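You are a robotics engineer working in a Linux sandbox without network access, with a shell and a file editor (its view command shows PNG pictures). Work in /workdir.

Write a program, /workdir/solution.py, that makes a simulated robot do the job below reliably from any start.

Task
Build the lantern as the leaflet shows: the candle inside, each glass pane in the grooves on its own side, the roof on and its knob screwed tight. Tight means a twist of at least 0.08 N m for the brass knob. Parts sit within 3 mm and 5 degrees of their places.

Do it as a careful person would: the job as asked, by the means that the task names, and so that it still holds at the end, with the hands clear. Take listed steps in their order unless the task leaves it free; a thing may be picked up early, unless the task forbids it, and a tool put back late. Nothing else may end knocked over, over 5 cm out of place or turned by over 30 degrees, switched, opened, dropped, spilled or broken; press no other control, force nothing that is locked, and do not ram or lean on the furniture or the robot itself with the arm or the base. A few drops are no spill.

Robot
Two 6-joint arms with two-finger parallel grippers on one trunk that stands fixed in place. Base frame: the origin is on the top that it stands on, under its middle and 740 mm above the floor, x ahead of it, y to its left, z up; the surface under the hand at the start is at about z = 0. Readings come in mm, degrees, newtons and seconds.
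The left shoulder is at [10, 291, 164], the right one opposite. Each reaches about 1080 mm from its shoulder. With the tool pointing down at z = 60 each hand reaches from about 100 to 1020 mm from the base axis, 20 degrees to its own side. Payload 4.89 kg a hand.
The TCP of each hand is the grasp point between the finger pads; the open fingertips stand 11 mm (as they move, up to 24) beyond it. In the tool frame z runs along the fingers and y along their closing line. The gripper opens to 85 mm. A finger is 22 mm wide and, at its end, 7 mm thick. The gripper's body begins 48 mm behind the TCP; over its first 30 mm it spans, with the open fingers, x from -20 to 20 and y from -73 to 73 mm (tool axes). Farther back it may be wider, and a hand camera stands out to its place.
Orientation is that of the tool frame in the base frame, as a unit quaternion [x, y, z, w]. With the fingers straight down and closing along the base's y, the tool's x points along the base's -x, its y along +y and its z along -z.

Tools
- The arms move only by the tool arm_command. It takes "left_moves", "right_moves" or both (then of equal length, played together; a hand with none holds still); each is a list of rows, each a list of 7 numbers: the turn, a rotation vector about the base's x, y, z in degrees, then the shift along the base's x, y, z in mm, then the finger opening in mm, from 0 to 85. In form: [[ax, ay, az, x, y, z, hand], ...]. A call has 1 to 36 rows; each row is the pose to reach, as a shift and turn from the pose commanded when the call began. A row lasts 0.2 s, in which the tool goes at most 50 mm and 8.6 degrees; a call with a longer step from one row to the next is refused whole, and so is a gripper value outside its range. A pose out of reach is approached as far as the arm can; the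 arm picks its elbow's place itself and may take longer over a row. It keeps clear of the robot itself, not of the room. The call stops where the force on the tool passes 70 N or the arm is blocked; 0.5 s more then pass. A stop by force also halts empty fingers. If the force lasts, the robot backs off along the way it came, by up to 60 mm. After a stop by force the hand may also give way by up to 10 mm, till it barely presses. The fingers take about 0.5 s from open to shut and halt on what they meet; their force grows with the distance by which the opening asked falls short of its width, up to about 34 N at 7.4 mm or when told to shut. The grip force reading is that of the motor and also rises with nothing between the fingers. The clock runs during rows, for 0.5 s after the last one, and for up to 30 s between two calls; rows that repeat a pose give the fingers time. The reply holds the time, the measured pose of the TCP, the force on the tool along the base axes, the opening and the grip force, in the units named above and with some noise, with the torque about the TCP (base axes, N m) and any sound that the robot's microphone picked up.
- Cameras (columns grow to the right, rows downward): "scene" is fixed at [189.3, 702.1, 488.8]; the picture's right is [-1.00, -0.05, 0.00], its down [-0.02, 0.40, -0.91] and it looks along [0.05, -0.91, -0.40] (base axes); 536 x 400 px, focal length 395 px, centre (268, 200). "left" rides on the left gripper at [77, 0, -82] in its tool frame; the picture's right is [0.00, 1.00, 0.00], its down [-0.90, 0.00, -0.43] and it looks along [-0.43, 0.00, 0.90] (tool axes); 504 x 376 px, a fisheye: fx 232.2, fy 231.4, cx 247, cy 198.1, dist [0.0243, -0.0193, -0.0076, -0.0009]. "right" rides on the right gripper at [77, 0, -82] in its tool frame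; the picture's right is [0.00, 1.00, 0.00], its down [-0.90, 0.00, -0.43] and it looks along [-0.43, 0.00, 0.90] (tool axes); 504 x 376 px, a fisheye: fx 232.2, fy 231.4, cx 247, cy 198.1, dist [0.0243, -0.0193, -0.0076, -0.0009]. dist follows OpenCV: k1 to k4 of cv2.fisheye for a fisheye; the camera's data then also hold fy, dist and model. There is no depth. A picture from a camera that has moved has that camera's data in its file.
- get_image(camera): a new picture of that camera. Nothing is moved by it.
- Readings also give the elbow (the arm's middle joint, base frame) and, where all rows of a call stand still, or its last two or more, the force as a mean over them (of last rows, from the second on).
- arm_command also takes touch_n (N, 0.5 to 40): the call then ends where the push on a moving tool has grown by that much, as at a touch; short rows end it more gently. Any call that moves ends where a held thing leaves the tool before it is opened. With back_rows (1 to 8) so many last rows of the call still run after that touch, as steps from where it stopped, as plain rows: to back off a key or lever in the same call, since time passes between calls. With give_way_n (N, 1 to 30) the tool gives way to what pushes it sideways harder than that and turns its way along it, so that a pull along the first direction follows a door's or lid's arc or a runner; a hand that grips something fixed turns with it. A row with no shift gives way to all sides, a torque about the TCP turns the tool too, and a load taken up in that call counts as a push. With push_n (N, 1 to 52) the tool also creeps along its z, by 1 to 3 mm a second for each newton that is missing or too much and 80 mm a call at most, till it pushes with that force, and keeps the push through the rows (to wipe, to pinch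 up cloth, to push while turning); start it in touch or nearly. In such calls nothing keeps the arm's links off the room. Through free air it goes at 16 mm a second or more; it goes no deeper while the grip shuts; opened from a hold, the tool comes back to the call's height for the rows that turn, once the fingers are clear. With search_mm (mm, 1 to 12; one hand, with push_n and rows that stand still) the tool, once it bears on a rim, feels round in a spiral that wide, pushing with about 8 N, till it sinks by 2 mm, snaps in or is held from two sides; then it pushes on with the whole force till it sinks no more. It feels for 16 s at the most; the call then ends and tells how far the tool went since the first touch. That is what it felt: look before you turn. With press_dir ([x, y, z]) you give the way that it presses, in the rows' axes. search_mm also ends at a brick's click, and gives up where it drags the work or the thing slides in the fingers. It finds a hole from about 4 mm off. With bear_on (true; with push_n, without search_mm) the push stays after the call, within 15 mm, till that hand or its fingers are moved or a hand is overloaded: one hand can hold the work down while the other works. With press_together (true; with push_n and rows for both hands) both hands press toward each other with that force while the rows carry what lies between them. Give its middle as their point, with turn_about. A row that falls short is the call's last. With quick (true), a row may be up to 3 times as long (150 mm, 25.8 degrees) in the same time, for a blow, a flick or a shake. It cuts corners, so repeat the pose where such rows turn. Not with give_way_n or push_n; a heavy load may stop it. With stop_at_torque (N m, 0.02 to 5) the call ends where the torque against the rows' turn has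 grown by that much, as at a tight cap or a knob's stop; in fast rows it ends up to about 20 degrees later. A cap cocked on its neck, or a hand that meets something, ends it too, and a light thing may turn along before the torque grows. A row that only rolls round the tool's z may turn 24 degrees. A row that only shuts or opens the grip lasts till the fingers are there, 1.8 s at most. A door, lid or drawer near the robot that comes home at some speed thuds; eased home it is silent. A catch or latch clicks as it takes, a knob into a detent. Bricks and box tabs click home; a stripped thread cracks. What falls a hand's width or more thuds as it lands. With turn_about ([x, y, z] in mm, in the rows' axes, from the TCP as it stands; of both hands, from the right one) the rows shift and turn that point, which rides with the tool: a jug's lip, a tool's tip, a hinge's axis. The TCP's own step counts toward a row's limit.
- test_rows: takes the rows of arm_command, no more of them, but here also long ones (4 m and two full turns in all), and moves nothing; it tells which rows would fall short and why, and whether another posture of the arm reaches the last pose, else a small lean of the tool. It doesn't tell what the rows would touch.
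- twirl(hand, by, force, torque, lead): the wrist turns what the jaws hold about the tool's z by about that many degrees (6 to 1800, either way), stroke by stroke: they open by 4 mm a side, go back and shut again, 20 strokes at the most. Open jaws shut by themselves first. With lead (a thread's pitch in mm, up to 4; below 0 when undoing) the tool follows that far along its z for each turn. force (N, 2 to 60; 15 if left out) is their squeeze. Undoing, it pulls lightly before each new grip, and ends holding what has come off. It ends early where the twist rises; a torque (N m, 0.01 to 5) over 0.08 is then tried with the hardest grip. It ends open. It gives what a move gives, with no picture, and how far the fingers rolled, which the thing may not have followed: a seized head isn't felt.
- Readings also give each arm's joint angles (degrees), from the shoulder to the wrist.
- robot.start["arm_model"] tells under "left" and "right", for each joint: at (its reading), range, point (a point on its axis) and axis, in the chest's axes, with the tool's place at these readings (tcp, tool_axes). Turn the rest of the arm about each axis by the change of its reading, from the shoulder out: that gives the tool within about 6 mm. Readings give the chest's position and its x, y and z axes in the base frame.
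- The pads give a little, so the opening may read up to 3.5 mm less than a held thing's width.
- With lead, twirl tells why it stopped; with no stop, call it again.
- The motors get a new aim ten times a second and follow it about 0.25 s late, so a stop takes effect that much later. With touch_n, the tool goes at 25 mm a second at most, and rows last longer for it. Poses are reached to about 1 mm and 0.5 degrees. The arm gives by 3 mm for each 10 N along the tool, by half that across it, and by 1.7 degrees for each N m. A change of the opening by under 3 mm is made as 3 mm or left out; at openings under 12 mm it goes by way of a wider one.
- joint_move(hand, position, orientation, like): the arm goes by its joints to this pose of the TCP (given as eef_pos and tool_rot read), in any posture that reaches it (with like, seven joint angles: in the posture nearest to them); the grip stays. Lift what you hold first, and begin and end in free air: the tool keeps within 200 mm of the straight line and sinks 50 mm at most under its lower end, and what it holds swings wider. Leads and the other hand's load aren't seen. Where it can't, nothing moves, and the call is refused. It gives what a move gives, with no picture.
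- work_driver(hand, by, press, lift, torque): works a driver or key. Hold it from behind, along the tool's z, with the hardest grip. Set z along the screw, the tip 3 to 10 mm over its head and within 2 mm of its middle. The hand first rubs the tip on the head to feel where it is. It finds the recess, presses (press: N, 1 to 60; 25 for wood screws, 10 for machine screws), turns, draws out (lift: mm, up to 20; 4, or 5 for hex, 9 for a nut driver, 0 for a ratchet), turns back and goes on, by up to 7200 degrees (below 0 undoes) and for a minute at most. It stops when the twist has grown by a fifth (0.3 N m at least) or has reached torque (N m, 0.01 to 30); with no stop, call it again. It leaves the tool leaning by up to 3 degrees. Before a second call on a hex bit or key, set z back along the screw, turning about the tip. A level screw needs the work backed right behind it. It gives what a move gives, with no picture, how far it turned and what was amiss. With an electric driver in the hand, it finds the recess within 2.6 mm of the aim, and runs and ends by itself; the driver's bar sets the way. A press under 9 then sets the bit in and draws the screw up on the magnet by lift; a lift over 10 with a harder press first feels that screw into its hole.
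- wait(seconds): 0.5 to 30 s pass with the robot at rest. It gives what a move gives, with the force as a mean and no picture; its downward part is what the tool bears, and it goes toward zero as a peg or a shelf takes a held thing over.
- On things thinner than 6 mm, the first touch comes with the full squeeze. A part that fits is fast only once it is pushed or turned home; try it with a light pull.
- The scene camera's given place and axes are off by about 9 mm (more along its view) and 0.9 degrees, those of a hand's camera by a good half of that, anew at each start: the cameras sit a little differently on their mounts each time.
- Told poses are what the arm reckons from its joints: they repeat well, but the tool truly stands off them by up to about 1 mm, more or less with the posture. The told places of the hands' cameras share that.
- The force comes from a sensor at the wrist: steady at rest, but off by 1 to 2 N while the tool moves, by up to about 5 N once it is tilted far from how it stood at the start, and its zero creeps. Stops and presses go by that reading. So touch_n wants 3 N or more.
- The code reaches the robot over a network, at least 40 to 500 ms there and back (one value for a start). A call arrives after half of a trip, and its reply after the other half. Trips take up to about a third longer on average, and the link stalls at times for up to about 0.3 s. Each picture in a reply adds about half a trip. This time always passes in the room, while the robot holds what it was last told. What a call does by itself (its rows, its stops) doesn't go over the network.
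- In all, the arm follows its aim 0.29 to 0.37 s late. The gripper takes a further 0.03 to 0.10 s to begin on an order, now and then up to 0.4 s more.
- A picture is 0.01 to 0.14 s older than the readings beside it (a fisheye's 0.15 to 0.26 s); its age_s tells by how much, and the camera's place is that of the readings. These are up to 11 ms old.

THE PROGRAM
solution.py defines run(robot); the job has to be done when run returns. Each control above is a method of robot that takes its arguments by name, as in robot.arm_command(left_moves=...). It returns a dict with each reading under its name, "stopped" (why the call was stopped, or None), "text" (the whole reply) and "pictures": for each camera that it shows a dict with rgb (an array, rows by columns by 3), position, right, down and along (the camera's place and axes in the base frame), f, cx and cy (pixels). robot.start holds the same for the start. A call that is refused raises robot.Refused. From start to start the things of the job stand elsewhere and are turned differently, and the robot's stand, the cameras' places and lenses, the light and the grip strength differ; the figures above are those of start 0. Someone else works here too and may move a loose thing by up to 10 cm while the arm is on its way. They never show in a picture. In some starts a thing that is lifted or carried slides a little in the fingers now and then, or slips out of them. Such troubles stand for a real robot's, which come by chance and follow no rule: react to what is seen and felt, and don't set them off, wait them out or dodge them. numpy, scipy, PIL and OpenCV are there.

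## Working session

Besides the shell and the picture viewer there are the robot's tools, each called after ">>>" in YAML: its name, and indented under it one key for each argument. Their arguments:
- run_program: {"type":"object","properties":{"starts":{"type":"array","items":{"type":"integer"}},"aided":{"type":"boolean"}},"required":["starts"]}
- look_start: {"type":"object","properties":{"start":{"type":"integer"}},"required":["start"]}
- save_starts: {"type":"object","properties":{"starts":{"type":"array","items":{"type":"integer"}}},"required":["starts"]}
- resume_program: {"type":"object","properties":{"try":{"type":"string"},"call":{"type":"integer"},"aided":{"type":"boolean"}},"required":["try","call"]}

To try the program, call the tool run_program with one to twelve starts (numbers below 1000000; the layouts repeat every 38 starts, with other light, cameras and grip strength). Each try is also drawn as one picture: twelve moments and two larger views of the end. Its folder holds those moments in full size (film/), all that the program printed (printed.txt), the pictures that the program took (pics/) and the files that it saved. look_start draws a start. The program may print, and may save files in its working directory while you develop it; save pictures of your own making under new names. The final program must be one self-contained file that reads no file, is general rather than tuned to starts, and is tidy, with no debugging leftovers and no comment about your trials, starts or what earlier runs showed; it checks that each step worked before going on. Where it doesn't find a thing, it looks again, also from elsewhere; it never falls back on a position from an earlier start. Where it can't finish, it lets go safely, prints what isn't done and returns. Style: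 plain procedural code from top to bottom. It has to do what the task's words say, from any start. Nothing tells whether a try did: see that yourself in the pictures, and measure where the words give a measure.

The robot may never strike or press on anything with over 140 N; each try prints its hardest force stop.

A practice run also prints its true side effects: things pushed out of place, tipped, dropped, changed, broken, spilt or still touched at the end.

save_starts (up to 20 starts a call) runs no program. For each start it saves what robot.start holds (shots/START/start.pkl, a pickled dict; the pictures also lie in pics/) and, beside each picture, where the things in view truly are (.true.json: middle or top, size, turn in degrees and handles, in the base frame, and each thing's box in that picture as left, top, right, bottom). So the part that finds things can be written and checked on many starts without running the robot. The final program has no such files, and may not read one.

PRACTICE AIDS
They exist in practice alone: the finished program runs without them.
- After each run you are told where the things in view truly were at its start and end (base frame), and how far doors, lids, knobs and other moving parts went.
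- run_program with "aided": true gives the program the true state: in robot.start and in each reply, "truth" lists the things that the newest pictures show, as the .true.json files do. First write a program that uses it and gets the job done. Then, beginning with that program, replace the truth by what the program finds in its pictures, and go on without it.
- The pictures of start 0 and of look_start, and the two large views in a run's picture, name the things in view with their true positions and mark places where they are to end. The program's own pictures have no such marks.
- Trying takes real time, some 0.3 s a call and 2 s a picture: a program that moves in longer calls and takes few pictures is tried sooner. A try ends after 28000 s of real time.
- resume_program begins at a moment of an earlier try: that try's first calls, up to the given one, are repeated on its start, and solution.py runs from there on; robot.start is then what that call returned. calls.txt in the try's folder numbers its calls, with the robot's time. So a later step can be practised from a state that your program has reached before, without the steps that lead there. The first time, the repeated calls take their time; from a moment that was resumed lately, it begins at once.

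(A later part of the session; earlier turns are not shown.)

```bash
cd /workdir && ls && wc -l dev/*.py && ls tmp | head -100
```

```text
dev
pics
runs
shots
solution.py
start0
tmp
   45 dev/base.py
   80 dev/cal0.py
   15 dev/cal1.py
   26 dev/cal2.py
   28 dev/cal3.py
  383 dev/core.py
   34 dev/dbg.py
   56 dev/e1.py
   78 dev/e2.py
   55 dev/e3.py
   23 dev/e4.py
   26 dev/e5.py
   26 dev/e6.py
   31 dev/e7.py
   23 dev/e8.py
   60 dev/feas.py
   26 dev/geo.py
   22 dev/geo2.py
   28 dev/lib.py
   11 dev/mont.py
  101 dev/plan.py
   12 dev/prep.py
   18 dev/view.py
 1207 total
P4.pkl
a.png
b.png
c.png
caldata.pkl
leaf.png
m0.png
m1.png
m2.png
p1.txt
p2.txt
s0_left.png
s0_right.png
s0_scene.png
s1_left.png
s1_right.png
s1_scene.png
sv38.pkl
sv39.pkl
sv40.pkl
sv41.pkl
sv42.pkl
sv43.pkl
sv44.pkl
sv45.pkl
sv46.pkl
sv47.pkl
sv48.pkl
sv49.pkl
```

```bash
cd /workdir && cat dev/core.py
```

```text
import cv2
import numpy as np
from scipy.optimize import least_squares
from scipy.spatial.transform import Rotation

HANDS = ("left", "right")
SIDE = {"left": 1, "right": -1}
OTHER = {"left": "right", "right": "left"}
DOWN = np.diag([-1.0, 1.0, -1.0])
UP = np.array([0.0, 0.0, 1.0])
CAMERA_AT = np.array([77.0, 0.0, -82.0])

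state = {}


class Trouble(Exception):
    """A step did not work out."""


# ---------------------------------------------------------------- geometry

def vec(*values):
    return np.array(values, float)


def at_height(point, z):
    return vec(point[0], point[1], z)


def wrap(angle, period=360.0):
    return (angle + period / 2) % period - period / 2


def turn(rotvec):
    return Rotation.from_rotvec(rotvec, degrees=True).as_matrix()


def turn_of(matrix):
    return Rotation.from_matrix(matrix).as_rotvec(degrees=True)


def spin(yaw):
    return turn([0.0, 0.0, yaw])


def heading(direction):
    return float(np.degrees(np.arctan2(direction[1], direction[0])))


def frame(position, axes=None):
    pose = np.eye(4)
    pose[:3, 3] = position
    if axes is not None:
        pose[:3, :3] = axes
    return pose


def standing(position, yaw=0.0):
    return frame(position, spin(yaw))


def pointing_down(position, yaw):
    return frame(position, spin(yaw) @ DOWN)


def shifted(pose, shift):
    return frame(pose[:3, 3] + shift, pose[:3, :3])


def apply(pose, points):
    return np.asarray(points, float) @ pose[:3, :3].T + pose[:3, 3]


def yaw_of(pose):
    return heading(pose[:3, 0])


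def lean_of(pose):
    return float(np.degrees(np.arccos(min(1.0, abs(pose[2, 2])))))


def gap_between(a, b):
    return np.linalg.norm(a[:3, 3] - b[:3, 3]), np.linalg.norm(turn_of(a[:3, :3] @ b[:3, :3].T))


# ---------------------------------------------------------------- moving the arms

def order(method, **arguments):
    reply = getattr(state["robot"], method)(**arguments)
    state["reply"] = reply
    return reply


def reading(hand, name):
    return np.array(state["reply"][hand + "_" + name], float)


def tool_pose(hand):
    return frame(reading(hand, "eef_pos"), Rotation.from_quat(reading(hand, "tool_rot")).as_matrix())


def tool_yaw(hand):
    """Yaw of the tool, counted through as the wrist joint has wound it."""
    joints = reading(hand, "joint angles")
    rough = SIDE[hand] * (joints[6] - joints[0])
    return rough + wrap(heading(-state[hand]["aim"][:3, 0]) - rough)


def row_to(aim, pose, gap):
    rotation = turn_of(pose[:3, :3] @ aim[:3, :3].T)
    return [float(v) for v in (*rotation, *(pose[:3, 3] - aim[:3, 3]), gap)]


def steps_between(a, b, step, swing=8.0):
    rotation = turn_of(b[:3, :3] @ a[:3, :3].T)
    shift = b[:3, 3] - a[:3, 3]
    count = max(1, int(np.ceil(max(np.linalg.norm(shift) / step, np.linalg.norm(rotation) / swing))))
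    return [frame(a[:3, 3] + shift * k / count, turn(rotation * k / count) @ a[:3, :3])
            for k in range(1, count + 1)]


def move(hand, *poses, gap=None, step=40.0, rest=1, **options):
    """Take the tool through the poses in straight lines; returns why it stopped, or None."""
    arm = state[hand]
    arm["gap"] = arm["gap"] if gap is None else gap
    path = [arm["aim"]]
    for pose in poses or [arm["aim"]]:
        path += steps_between(path[-1], pose, step)
    path = path[1:] + [path[-1]] * rest
    for first in range(0, len(path), 36):
        part = path[first:first + 36]
        rows = [row_to(arm["aim"], pose, arm["gap"]) for pose in part]
        reply = order("arm_command", **{hand + "_moves": rows}, **options)
        off, twist = gap_between(tool_pose(hand), part[-1])
        short = off > 6 or twist > 3
        if reply["stopped"] or short or "push_n" in options or "give_way_n" in options:
            arm["aim"] = tool_pose(hand)
            return reply["stopped"] or ("fell short" if short and not options else None)
        arm["aim"] = part[-1]
    return None


def swing_path(hand, position, yaw):
    """Poses of a straight move with the tool down that winds the wrist to the given yaw."""
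    start, yaw0 = state[hand]["aim"][:3, 3], tool_yaw(hand)
    count = 1 + int(abs(yaw - yaw0) // 90)
    return [pointing_down(start + (position - start) * k / count, yaw0 + (yaw - yaw0) * k / count)
            for k in range(1, count + 1)]


# ---------------------------------------------------------------- cameras

def corrected(picture, fix):
    """The camera of a picture with the found errors of its mount and lens taken out."""
    u, _, v = np.linalg.svd(np.stack([picture["right"], picture["down"], picture["along"]], 1))
    told = frame(picture["position"], u @ v)
    zoom = 1 + fix[6] / 100
    return {"rgb": picture["rgb"], "told": told, "picture": picture,
            "pose": told @ frame(fix[:3], turn(fix[3:6])),
            "focal": vec(picture["f"], picture["fy"]) * zoom,
            "centre": vec(picture["cx"], picture["cy"]) + fix[7:9],
            "dist": np.asarray(picture["dist"], float) + [fix[9] / 100, 0, 0, 0]}


def project(view, points):
    local = (np.asarray(points, float) - view["pose"][:3, 3]) @ view["pose"][:3, :3]
    radius = np.hypot(local[..., 0], local[..., 1]) + 1e-9
    angle = np.arctan2(radius, local[..., 2])
    bent = angle * np.polyval([*view["dist"][::-1], 1], np.minimum(angle, 1.35) ** 2)
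    return view["centre"] + view["focal"] * local[..., :2] * (bent / radius)[..., None]


def rays(view, pixels):
    flat = (np.asarray(pixels, float) - view["centre"]) / view["focal"]
    bent = np.linalg.norm(flat, axis=-1) + 1e-9
    angle = bent
    for _ in range(5):
        angle = bent / np.polyval([*view["dist"][::-1], 1], np.minimum(angle, 1.35) ** 2)
    local = np.concatenate([flat * (np.sin(angle) / bent)[..., None], np.cos(angle)[..., None]], -1)
    return local @ view["pose"][:3, :3].T


def on_level(view, pixels, z):
    origin, way = view["pose"][:3, 3], rays(view, pixels)
    return origin + way * ((z - origin[2]) / np.minimum(way[..., 2], -1e-3))[..., None]


def sample(image, pixels, smooth=cv2.INTER_LINEAR):
    pixels = np.asarray(pixels, np.float32)
    return cv2.remap(image, pixels[..., 0], pixels[..., 1], smooth)


def level_grid(centre, half, pitch, z):
    ticks = np.arange(-half, half + pitch / 2, pitch)
    return np.stack(np.broadcast_arrays(centre[0] + ticks[None, :], centre[1] + ticks[:, None], float(z)), -1)


def look(hand):
    picture = state["robot"].get_image(camera=hand)["pictures"][hand]
    view = corrected(picture, state[hand]["fix"])
    view["tool"] = view["told"] @ state[hand]["mount"]
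    view["gap"] = float(reading(hand, "finger_gap"))
    return view


def table_grain(view, grid):
    """The table's fine markings as seen from above, and where they can be trusted."""
    rgb = view["rgb"].astype(np.float32)
    woody = ((rgb[..., 0] > 60) & (rgb[..., 0] > 1.2 * rgb[..., 2])).astype(np.uint8)
    woody = cv2.erode(cv2.morphologyEx(woody, cv2.MORPH_CLOSE, np.ones((5, 5))), np.ones((5, 5)))
    pixels = project(view, grid)
    grain = sample(np.log(rgb.mean(2) + 8), pixels, cv2.INTER_CUBIC)
    offset = grid - view["pose"][:3, 3]
    steep = np.hypot(offset[..., 0], offset[..., 1]) < -1.15 * offset[..., 2]
    usable = sample(woody, pixels, cv2.INTER_NEAREST) * steep
    return cv2.GaussianBlur(grain, (0, 0), 1) - cv2.GaussianBlur(grain, (0, 0), 4), usable


def match_grain(first, second, grid, reach):
    """Pairs of table points at which two top views show the same marking."""
    half = 14
    rim = half + reach + 1
    usable = np.zeros_like(first[1])
    usable[rim:-rim, rim:-rim] = cv2.erode(first[1] & second[1], np.ones((33, 33)))[rim:-rim, rim:-rim]
    corners = cv2.goodFeaturesToTrack(first[0], 250, 0.003, 14, mask=usable, blockSize=9)
    pairs = []
    for x, y in [] if corners is None else corners[:, 0].astype(int):
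        window = second[0][y - rim + 1:y + rim, x - rim + 1:x + rim]
        score = cv2.matchTemplate(window, first[0][y - half:y + half + 1, x - half:x + half + 1], cv2.TM_CCOEFF_NORMED)
        _, best, _, (i, j) = cv2.minMaxLoc(score)
        if best < 0.7 or min(i, j) == 0 or max(i, j) == 2 * reach:
            continue
        s = score[j - 1:j + 2, i - 1:i + 2]
        skew = (s[2, 2] + s[0, 0] - s[2, 0] - s[0, 2]) / 4
        curve = np.array([[s[1, 0] + s[1, 2] - 2 * best, skew], [skew, s[0, 1] + s[2, 1] - 2 * best]])
        if np.linalg.eigvalsh(curve)[1] < -0.03:
            slide = vec(i, j) - reach - np.linalg.solve(curve, [(s[1, 2] - s[1, 0]) / 2, (s[2, 1] - s[0, 1]) / 2])
            pairs.append([grid[y, x], grid[y, x] + vec(*slide, 0)])
    return np.array(pairs).reshape(-1, 2, 3)


def calibrate(views):
    """Errors of a hand camera's mount and lens, from views of the table that have to agree."""
    spread = vec(3, 3, 6, 0.6, 0.6, 0.6, 3, 3, 3, 3, 0.15, 0.15)
    grid = level_grid(np.mean([view["tool"][:3, 3] for view in views], 0), 330, 1.0, 0)

    def adjusted(fix):
        result = [corrected(view["picture"], fix) for view in views]
        for new, view in zip(result, views):
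            pivot = view["tool"][:3, 3]
            new["pose"] = frame(pivot, turn([fix[10], fix[11], 0])) @ frame(-pivot) @ new["pose"]
        return result

    def misfit(fix):
        cameras = adjusted(fix)
        apart = np.concatenate([(on_level(cameras[i], a, 0) - on_level(cameras[j], b, 0))[:, :2].ravel()
                                for i, j, a, b in links])
        return np.r_[np.sign(apart) * np.sqrt(np.log1p((apart / scatter) ** 2)), 3 * fix / spread]

    fix = np.zeros(12)
    for reach, scatter in ((20, 2.0), (4, 0.6), (2, 0.3)):
        cameras = adjusted(fix)
        grains = [table_grain(camera, grid) for camera in cameras]
        links = []
        for j in range(len(views)):
            for i in range(j):
                pairs = match_grain(grains[i], grains[j], grid, reach)
                links.append((i, j, project(cameras[i], pairs[:, 0]), project(cameras[j], pairs[:, 1])))
        solved = least_squares(misfit, fix, x_scale=spread, max_nfev=25)
        fix = solved.x
    return fix, int((np.abs(solved.fun[:-12]) < 1).sum() // 2)


# ---------------------------------------------------------------- fitting a part's edges to pictures

def line(a, b, outward, pitch=1.5, trim=1.0):
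    """Points along a straight edge; each row is the point, the edge's direction and its outer side."""
    a, b = vec(*a), vec(*b)
    length = np.linalg.norm(b - a)
    way = (b - a) / length
    spots = np.linspace(trim, length - trim, max(2, int((length - 2 * trim) / pitch) + 1))
    return np.array([[a + way * s, way, outward] for s in spots], float)


def square(centre, half, pitch=1.5, trim=1.5):
    return np.concatenate([
        line(centre + spin(a) @ vec(half, -half, 0), centre + spin(a) @ vec(half, half, 0), spin(a)[:, 0], pitch, trim)
        for a in (0, 90, 180, 270)])


def circle(z, radius, count=60):
    return np.array([[spin(a)[:, 0] * radius + UP * z, spin(a)[:, 1], spin(a)[:, 0]]
                     for a in np.arange(count) * 360 / count])


def unhidden(view, points):
    """Which points lie in the picture and clear of the hand's own fingers."""
    pixels = project(view, points)
    height, width = view["rgb"].shape[:2]
    inside = (np.abs(pixels - [width / 2, height / 2]) < [width / 2 - 4, height / 2 - 4]).all(-1)
    inside &= np.linalg.norm(pixels - [width / 2, height / 2], axis=-1) < 0.48 * width
    to_tool = np.linalg.inv(view["tool"])
    eye, local = apply(to_tool, view["pose"][:3, 3]), apply(to_tool, points)
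    tips = 26 - 13 * (view["gap"] / 85) ** 2
    for x in (12.0, 0.0, -12.0):
        share = (eye[0] - x) / np.maximum(eye[0] - local[..., 0], 1e-6)
        cut = eye + (local - eye) * share[..., None]
        fingers = (np.abs(cut[..., 1]) > view["gap"] / 2 - 1) & (np.abs(cut[..., 1]) < 75) & (cut[..., 2] < tips)
        inside &= ~((share < 1) & (fingers | (cut[..., 2] < -40)))
    return inside


def find_edges(view, shade, edges, reach, least):
    """For each model point, the nearby pixel at which the shade rises most toward the outer side."""
    pixels = project(view, edges[:, 0])
    along = project(view, edges[:, 0] + 0.1 * edges[:, 1]) - pixels
    normal = along[:, ::-1] * [1, -1] / (np.linalg.norm(along, axis=1)[:, None] + 1e-9)
    normal *= np.sign(((project(view, edges[:, 0] + 0.1 * edges[:, 2]) - pixels) * normal).sum(1))[:, None]
    offsets = np.arange(-reach - 1, reach + 1.01, 0.25)
    profile = sample(shade, pixels[:, None] + offsets[None, :, None] * normal[:, None], cv2.INTER_CUBIC)
    rise = cv2.GaussianBlur(profile[:, 4:] - profile[:, :-4], (9, 1), 1.5)
    offsets = offsets[2:-2]
    best = np.argmax((rise * (1 - 0.4 * (offsets / (reach + 1)) ** 2))[:, 1:-1], 1) + 1
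    before, peak, after = (rise[np.arange(len(best)), best + k] for k in (-1, 0, 1))
    bend = np.minimum(before - 2 * peak + after, -1e-9)
    found = offsets[best] + 0.25 * np.clip((before - after) / (2 * bend), -2, 2)
    good = (peak > least) & (np.abs(found) < reach)
    return pixels + normal * found[:, None], normal, good


def fit_edges(views, shade_of, model, pose, spread, reaches=(5, 2.5, 1.5), least=0.04):
    """Pose at which the model's edges lie on the pictured ones, and the share of edges that do.

    model(view, pose) lists the edges that the view shows, in the part's own frame.
    spread tells how far the part may be off along and about its own axes.
    """
    spread = vec(*spread)
    free = np.flatnonzero(spread)
    shades = [shade_of(view["rgb"].astype(np.float32)) for view in views]

    def posed(values):
        full = np.zeros(6)
        full[free] = values[:-1]
        return pose @ frame(full[:3], turn(full[3:]))

    def distances(values):
        return np.concatenate([((project(view, apply(posed(values), points)) - pixels) * normal).sum(1) + values[-1]
                               for view, points, pixels, normal in seen])

    def misfit(values):
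        apart = distances(values) / scatter
        return np.r_[np.sign(apart) * np.sqrt(np.log1p(apart ** 2)), values / np.r_[spread[free], 0.1]]

    values = np.zeros(len(free) + 1)
    for reach in reaches:
        seen, total, now, scatter = [], 0, posed(values), reach / 4
        for view, shade in zip(views, shades):
            edges = model(view, now)
            edges = edges[unhidden(view, apply(now, edges[:, 0]))]
            if len(edges):
                placed = edges @ now[:3, :3].T + [now[:3, 3], np.zeros(3), np.zeros(3)]
                pixels, normal, good = find_edges(view, shade, placed, reach, least)
                seen.append((view, edges[good, 0], pixels[good], normal[good]))
                total += len(edges)
        if sum(len(entry[1]) for entry in seen) < 8:
            return pose, 0.0
        values = least_squares(misfit, values, max_nfev=15).x
    state["last_fit"] = (views, seen, posed(values), values)
    return posed(values), float((np.abs(distances(values)) < 0.7).sum() / total)


def brightness(rgb):
    grey = rgb.mean(2)
    return grey / np.percentile(grey, 75)


def begin(robot):
    state.update(robot=robot, reply=robot.start)
    for hand in HANDS:
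        pose = tool_pose(hand)
        told = corrected(robot.start["pictures"][hand], np.zeros(10))["told"]
        mount = np.linalg.inv(frame(CAMERA_AT, pose[:3, :3].T @ told[:3, :3]))
        state[hand] = {"aim": pose, "gap": 85.0, "fix": np.zeros(12), "mount": mount}
```

```bash
cd /workdir && cat dev/plan.py dev/dbg.py dev/lib.py dev/e5.py
```

```text
# ---------------------------------------------------------------- keeping clear

BLOCKS = {"base": [(60, 60, 0, 22)], "candle": [(17, 17, 0, 33)], "knob": [(12, 12, 0, 26)],
          "roof": [(60, 60, 0, 14), (35, 35, 0, 26), (13, 13, 0, 64)], "post": [(8, 8, 0, 130)],
          "pane": [(41, 2, 0, 108)], "rack": [(95, 32, 0, 22)], "tray": [(108, 30, 0, 20)],
          "leaflet": [(210, 165, -130, 0)]}
STAND = [(frame([0, 0, 0]), (48, 48, 0, 60)), (frame([0, 0, 0]), (76, 27, 60, 112)),
         (frame([0, 0, 100], turn([0, -15, 0])), (22, 15, 0, 800))]


def kind(name):
    return "pane" if name in PANES else name.split()[0]


def arm_points(hand, poses):
    """Shoulder, elbow, wrist points and sideways direction for tool poses, and how far inside its range the arm is."""
    side, shoulder = SIDE[hand], state[hand]["shoulder"]
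    along = poses[:, :3, 2]
    wrist = poses[:, :3, 3] - 242 * along
    offset = wrist - shoulder
    radius = np.hypot(offset[:, 0], offset[:, 1])
    azimuth = np.arctan2(offset[:, 1], offset[:, 0]) + side * np.arcsin(np.minimum(1, 134 / radius))
    ahead = np.stack([np.cos(azimuth), np.sin(azimuth), 0 * azimuth], 1)
    inward = side * np.cross(ahead, UP)
    link = side * np.cross(inward, along)
    bent = np.linalg.norm(link, axis=1)
    link /= bent[:, None] + 1e-9
    forearm = wrist - 100 * link - 134 * inward
    span = np.linalg.norm(forearm - shoulder, axis=1)
    rise = np.arctan2(forearm[:, 2] - shoulder[2], ((forearm - shoulder) * ahead).sum(1))
    rise += np.arccos(np.clip((span ** 2 + 425 ** 2 - 392 ** 2) / (850 * span), -1, 1))
    elbow = shoulder + 425 * (np.cos(rise)[:, None] * ahead + np.sin(rise)[:, None] * UP)
    roll = np.degrees(np.arccos(np.clip(-(poses[:, :3, 0] * link).sum(1), -1, 1)))
    slack = np.min([radius - 155, 812 - span, span - 150, 3 * (171 - roll), 200 * (bent - 0.3),
                    3 * (110 - np.degrees(np.abs(azimuth)))], 0)
    return shoulder + 0 * elbow, elbow, forearm, wrist, inward, slack


def beads(a, b, radius, count):
    """Spheres (x, y, z, radius) strung from a to b."""
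    centres = np.stack([a + (b - a) * t for t in np.linspace(0, 1, count)], -2)
    return np.concatenate([centres, np.full(centres.shape[:-1] + (1,), float(radius))], -1)


def hand_spheres(gap):
    tips = 24 - 13 * (gap / 85) ** 2
    spheres = [(0, 0, -122, 40), (0, 0, -160, 42), (0, 0, -200, 42), (80, 0, -88, 27), (52, 0, -120, 20), (0, 0, -70, 22)]
    for side in (-1, 1):
        spheres += [(x, side * (gap / 2 + 5), z, 6) for x in (-5, 5) for z in (tips - 6, tips - 18)]
        spheres += [(0, side * (gap / 2 + 12), -18, 14), (0, side * (gap / 4 + 33), -45, 19), (0, side * 45, -72, 22),
                    (0, side * 22, -85, 24)]
    return np.array(spheres, float)


def arm_spheres(hand, poses, gap, load=()):
    """Spheres around the shoulder, the rest of the arm and the hand with its load, and the arm's slack."""
    shoulder, elbow, forearm, wrist, inward, slack = arm_points(hand, poses)
    upper = np.concatenate([beads(shoulder - 120 * UP, shoulder, 68, 4),
                            beads(shoulder + 55 * inward, shoulder + 165 * inward, 62, 4),
                            beads(shoulder + 138 * inward, elbow + 138 * inward, 54, 9)], 1)
    lower = np.concatenate([beads(elbow + 20 * inward, elbow + 150 * inward, 58, 3), beads(elbow, forearm, 46, 9),
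                            beads(forearm, forearm + 134 * inward, 46, 4), beads(forearm + 134 * inward, wrist, 46, 3)], 1)
    local = np.concatenate([hand_spheres(gap), np.reshape(load, (-1, 4))])
    tool = np.repeat(local[None], len(poses), 0)
    tool[..., :3] = np.einsum("nij,kj->nki", poses[:, :3, :3], local[:, :3]) + poses[:, None, :3, 3]
    return upper, lower, tool, slack


def blocks(without=()):
    return [(pose, size) for name, pose in state["things"].items() if name not in without
            for size in BLOCKS[kind(name)]] + STAND


def from_blocks(spheres, listed):
    """Least distance of each row of spheres from the blocks."""
    least = np.full(spheres.shape[:-1], np.inf)
    for pose, (x, y, low, high) in listed:
        local = (spheres[..., :3] - pose[:3, 3]) @ pose[:3, :3] - [0, 0, (low + high) / 2]
        least = np.minimum(least, np.linalg.norm(np.maximum(np.abs(local) - [x, y, (high - low) / 2], 0), axis=-1))
    return (least - spheres[..., 3]).min(-1)


def from_spheres(a, b):
    apart = np.linalg.norm(a[:, :, None, :3] - b[:, None, :, :3], axis=-1)
    return (apart - a[:, :, None, 3] - b[:, None, :, 3]).min((1, 2))


def clearance(hand, poses, gap, without=(), load=(), other=None):
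    """How much room is left at each pose; below zero it is out of reach or touches something."""
    poses = np.array(poses)
    upper, lower, tool, slack = arm_spheres(hand, poses, gap, load)
    other = state[OTHER[hand]]["aim"] if other is None else other
    neighbour = np.concatenate(arm_spheres(OTHER[hand], other[None], 85)[:3], 1)
    arm = np.concatenate([upper[:, 4:], lower], 1)
    return np.min([slack, from_blocks(arm, blocks()) - 4, from_blocks(tool, blocks(without)),
                   from_spheres(tool, upper) - 18, from_spheres(np.concatenate([arm, tool], 1), neighbour) - 20], 0)


def parked(hand):
    return pointing_down([190, 170 * SIDE[hand], 640], 0)

# ---- dev helpers
import pickle, json, time
np.set_printoptions(suppress=True, linewidth=200, precision=2)
LOG = open('log.txt', 'a')
def log(*a):
    print(*a, file=LOG); LOG.flush()
def show(h, tag=''):
    r = state['reply']
    log(f"{tag:10s} {h[0]} t{r['time_s']} p{r[h+'_eef_pos']} aim{np.round(state[h]['aim'][:3,3],1)} F{r[h+'_wrist_force']} T{r[h+'_ft_torque']} gap {r[h+'_finger_gap']} gf {r[h+'_gripper_force']} stop {r['stopped']}",
        {k: v for k, v in r.items() if not k.startswith(('left', 'right', 'chest', 'time', 'truth', 'pictures', 'text', 'stopped'))} or '')
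def keep(view, name):
    pickle.dump(view, open(name + '.pkl', 'wb')); return view
def ps(pose):
    return f"{np.round(pose[:3,3],2)} yaw {yaw_of(pose):.2f} z-axis {np.round(np.degrees(pose[:2,2]),2)}"
def truth(name):
    return [t for t in state['truth'] if t['name'] == name]
def cal_hand(h):
    sg = SIDE[h]; views = []
    for p, y in (((330, sg * 100, 330), 0), ((300, sg * 100, 200), 0), ((300, sg * 100, 200), sg * -110), ((300, sg * 100, 200), sg * 110), ((300, 0, 200), 0)):
        move(h, *swing_path(h, vec(*p), y), rest=2); views.append(look(h))
    t = time.process_time()
    state[h]['fix'], n = calibrate(views)
    log('cal', h, state[h]['fix'], n, time.process_time() - t)
    pickle.dump(views, open(f'cal_{h}.pkl', 'wb'))
def resume(robot, fixes):
    state['robot'] = robot
    r = robot.wait(seconds=0.5)
    r['pictures'] = {h: robot.get_image(camera=h)['pictures'][h] for h in HANDS}
    class R: pass
    rr = R(); rr.start = r
    begin(rr); state['robot'] = robot
    for h in HANDS:
        state[h]['fix'] = np.array(fixes[h]); state[h]['gap'] = min(85.0, float(reading(h, 'finger_gap')))
import sys, pickle, json, glob
sys.path.insert(0, '/workdir/dev')
from core import *
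from PIL import Image
np.set_printoptions(suppress=True, linewidth=200, precision=2)
def ld(f): return pickle.load(open(f, 'rb'))
def save(im, name='a'): Image.fromarray(np.clip(im, 0, 255).astype(np.uint8)).save(f'/workdir/tmp/{name}.png')
def tile(ims, cols):
    ims = [i if i.ndim == 3 else np.dstack([i] * 3) for i in ims]
    h = max(i.shape[0] for i in ims); w = max(i.shape[1] for i in ims)
    W = np.zeros((h * ((len(ims) + cols - 1) // cols), w * cols, 3), np.uint8)
    for k, i in enumerate(ims): W[k // cols * h:k // cols * h + i.shape[0], k % cols * w:k % cols * w + i.shape[1]] = np.clip(i, 0, 255)
    return W
def zoom(view, centre, half, s=6, pts=(), colour=(0, 255, 0)):
    c = np.round(project(view, centre)).astype(int)
    M = np.array([[s, 0, (half - c[0]) * s], [0, s, (half - c[1]) * s]], float)
    im = cv2.warpAffine(view['rgb'], M, (2 * half * s, 2 * half * s), flags=cv2.INTER_CUBIC)
    for p in (project(view, pts) if len(pts) else []):
        q = M @ np.r_[p, 1]
        if abs(q).max() < 1e4: cv2.circle(im, tuple(np.round(q * 16).astype(int)), 16, colour, -1, cv2.LINE_AA, 4)
    return im
def things(s):
    seen = {}
    for f in glob.glob(f'/workdir/shots/{s}/pics/*.true.json'):
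        d = json.load(open(f))
        for t in (d if isinstance(d, list) else d.get('things', d)):
            seen[(t['name'], tuple(t['centre']))] = t
    return [t for k, t in sorted(seen.items())]
def run(robot):
    begin(robot)
    seen = {}
    def note(r):
        for t in r.get('truth', []): seen[(t['name'], round(t['centre'][0] / 20), round(t['centre'][1] / 20))] = t
    gi = robot.get_image
    class W:
        def __getattr__(self, k): return getattr(robot, k)
        def get_image(self, camera):
            r = gi(camera=camera); state['last_truth'] = r.get('truth'); return r
    state['robot'] = W()
    def snap(h, p, y):
        r = move(h, *swing_path(h, vec(*p), y), rest=2)
        if r: log('short', h, p, y, r)
        v = look(h); v['truth'] = state['last_truth']; v['hand'] = h; v['other'] = state[OTHER[h]]['aim']; return v
    for h in HANDS: move(h, shifted(state[h]['aim'], UP * max(0, 330 - state[h]['aim'][2, 3])))
    move('right', pointing_down(vec(330, -250, 400), 0), pointing_down(vec(190, -170, 640), 0))
    out = {}
    for h in HANDS:
        s = SIDE[h]
        views = [snap(h, p, y) for p, y in (((330, s * 100, 340), 0), ((300, s * 100, 260), s * 110), ((300, s * 100, 200), 0), ((300, s * 100, 200), -s * 110), ((300, 0, 200), 0))]
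        if h == 'right':
            views += [snap(h, p, y) for p, y in (((200, 0, 330), 0), ((330, -280, 300), 0), ((280, 200, 330), 0))]
        out[h] = views
        move(h, *swing_path(h, vec(280, 120 * s, 380), 0), pointing_down(vec(190, 170 * s, 640), 0))
    pickle.dump(out, open('survey.pkl', 'wb'))
```

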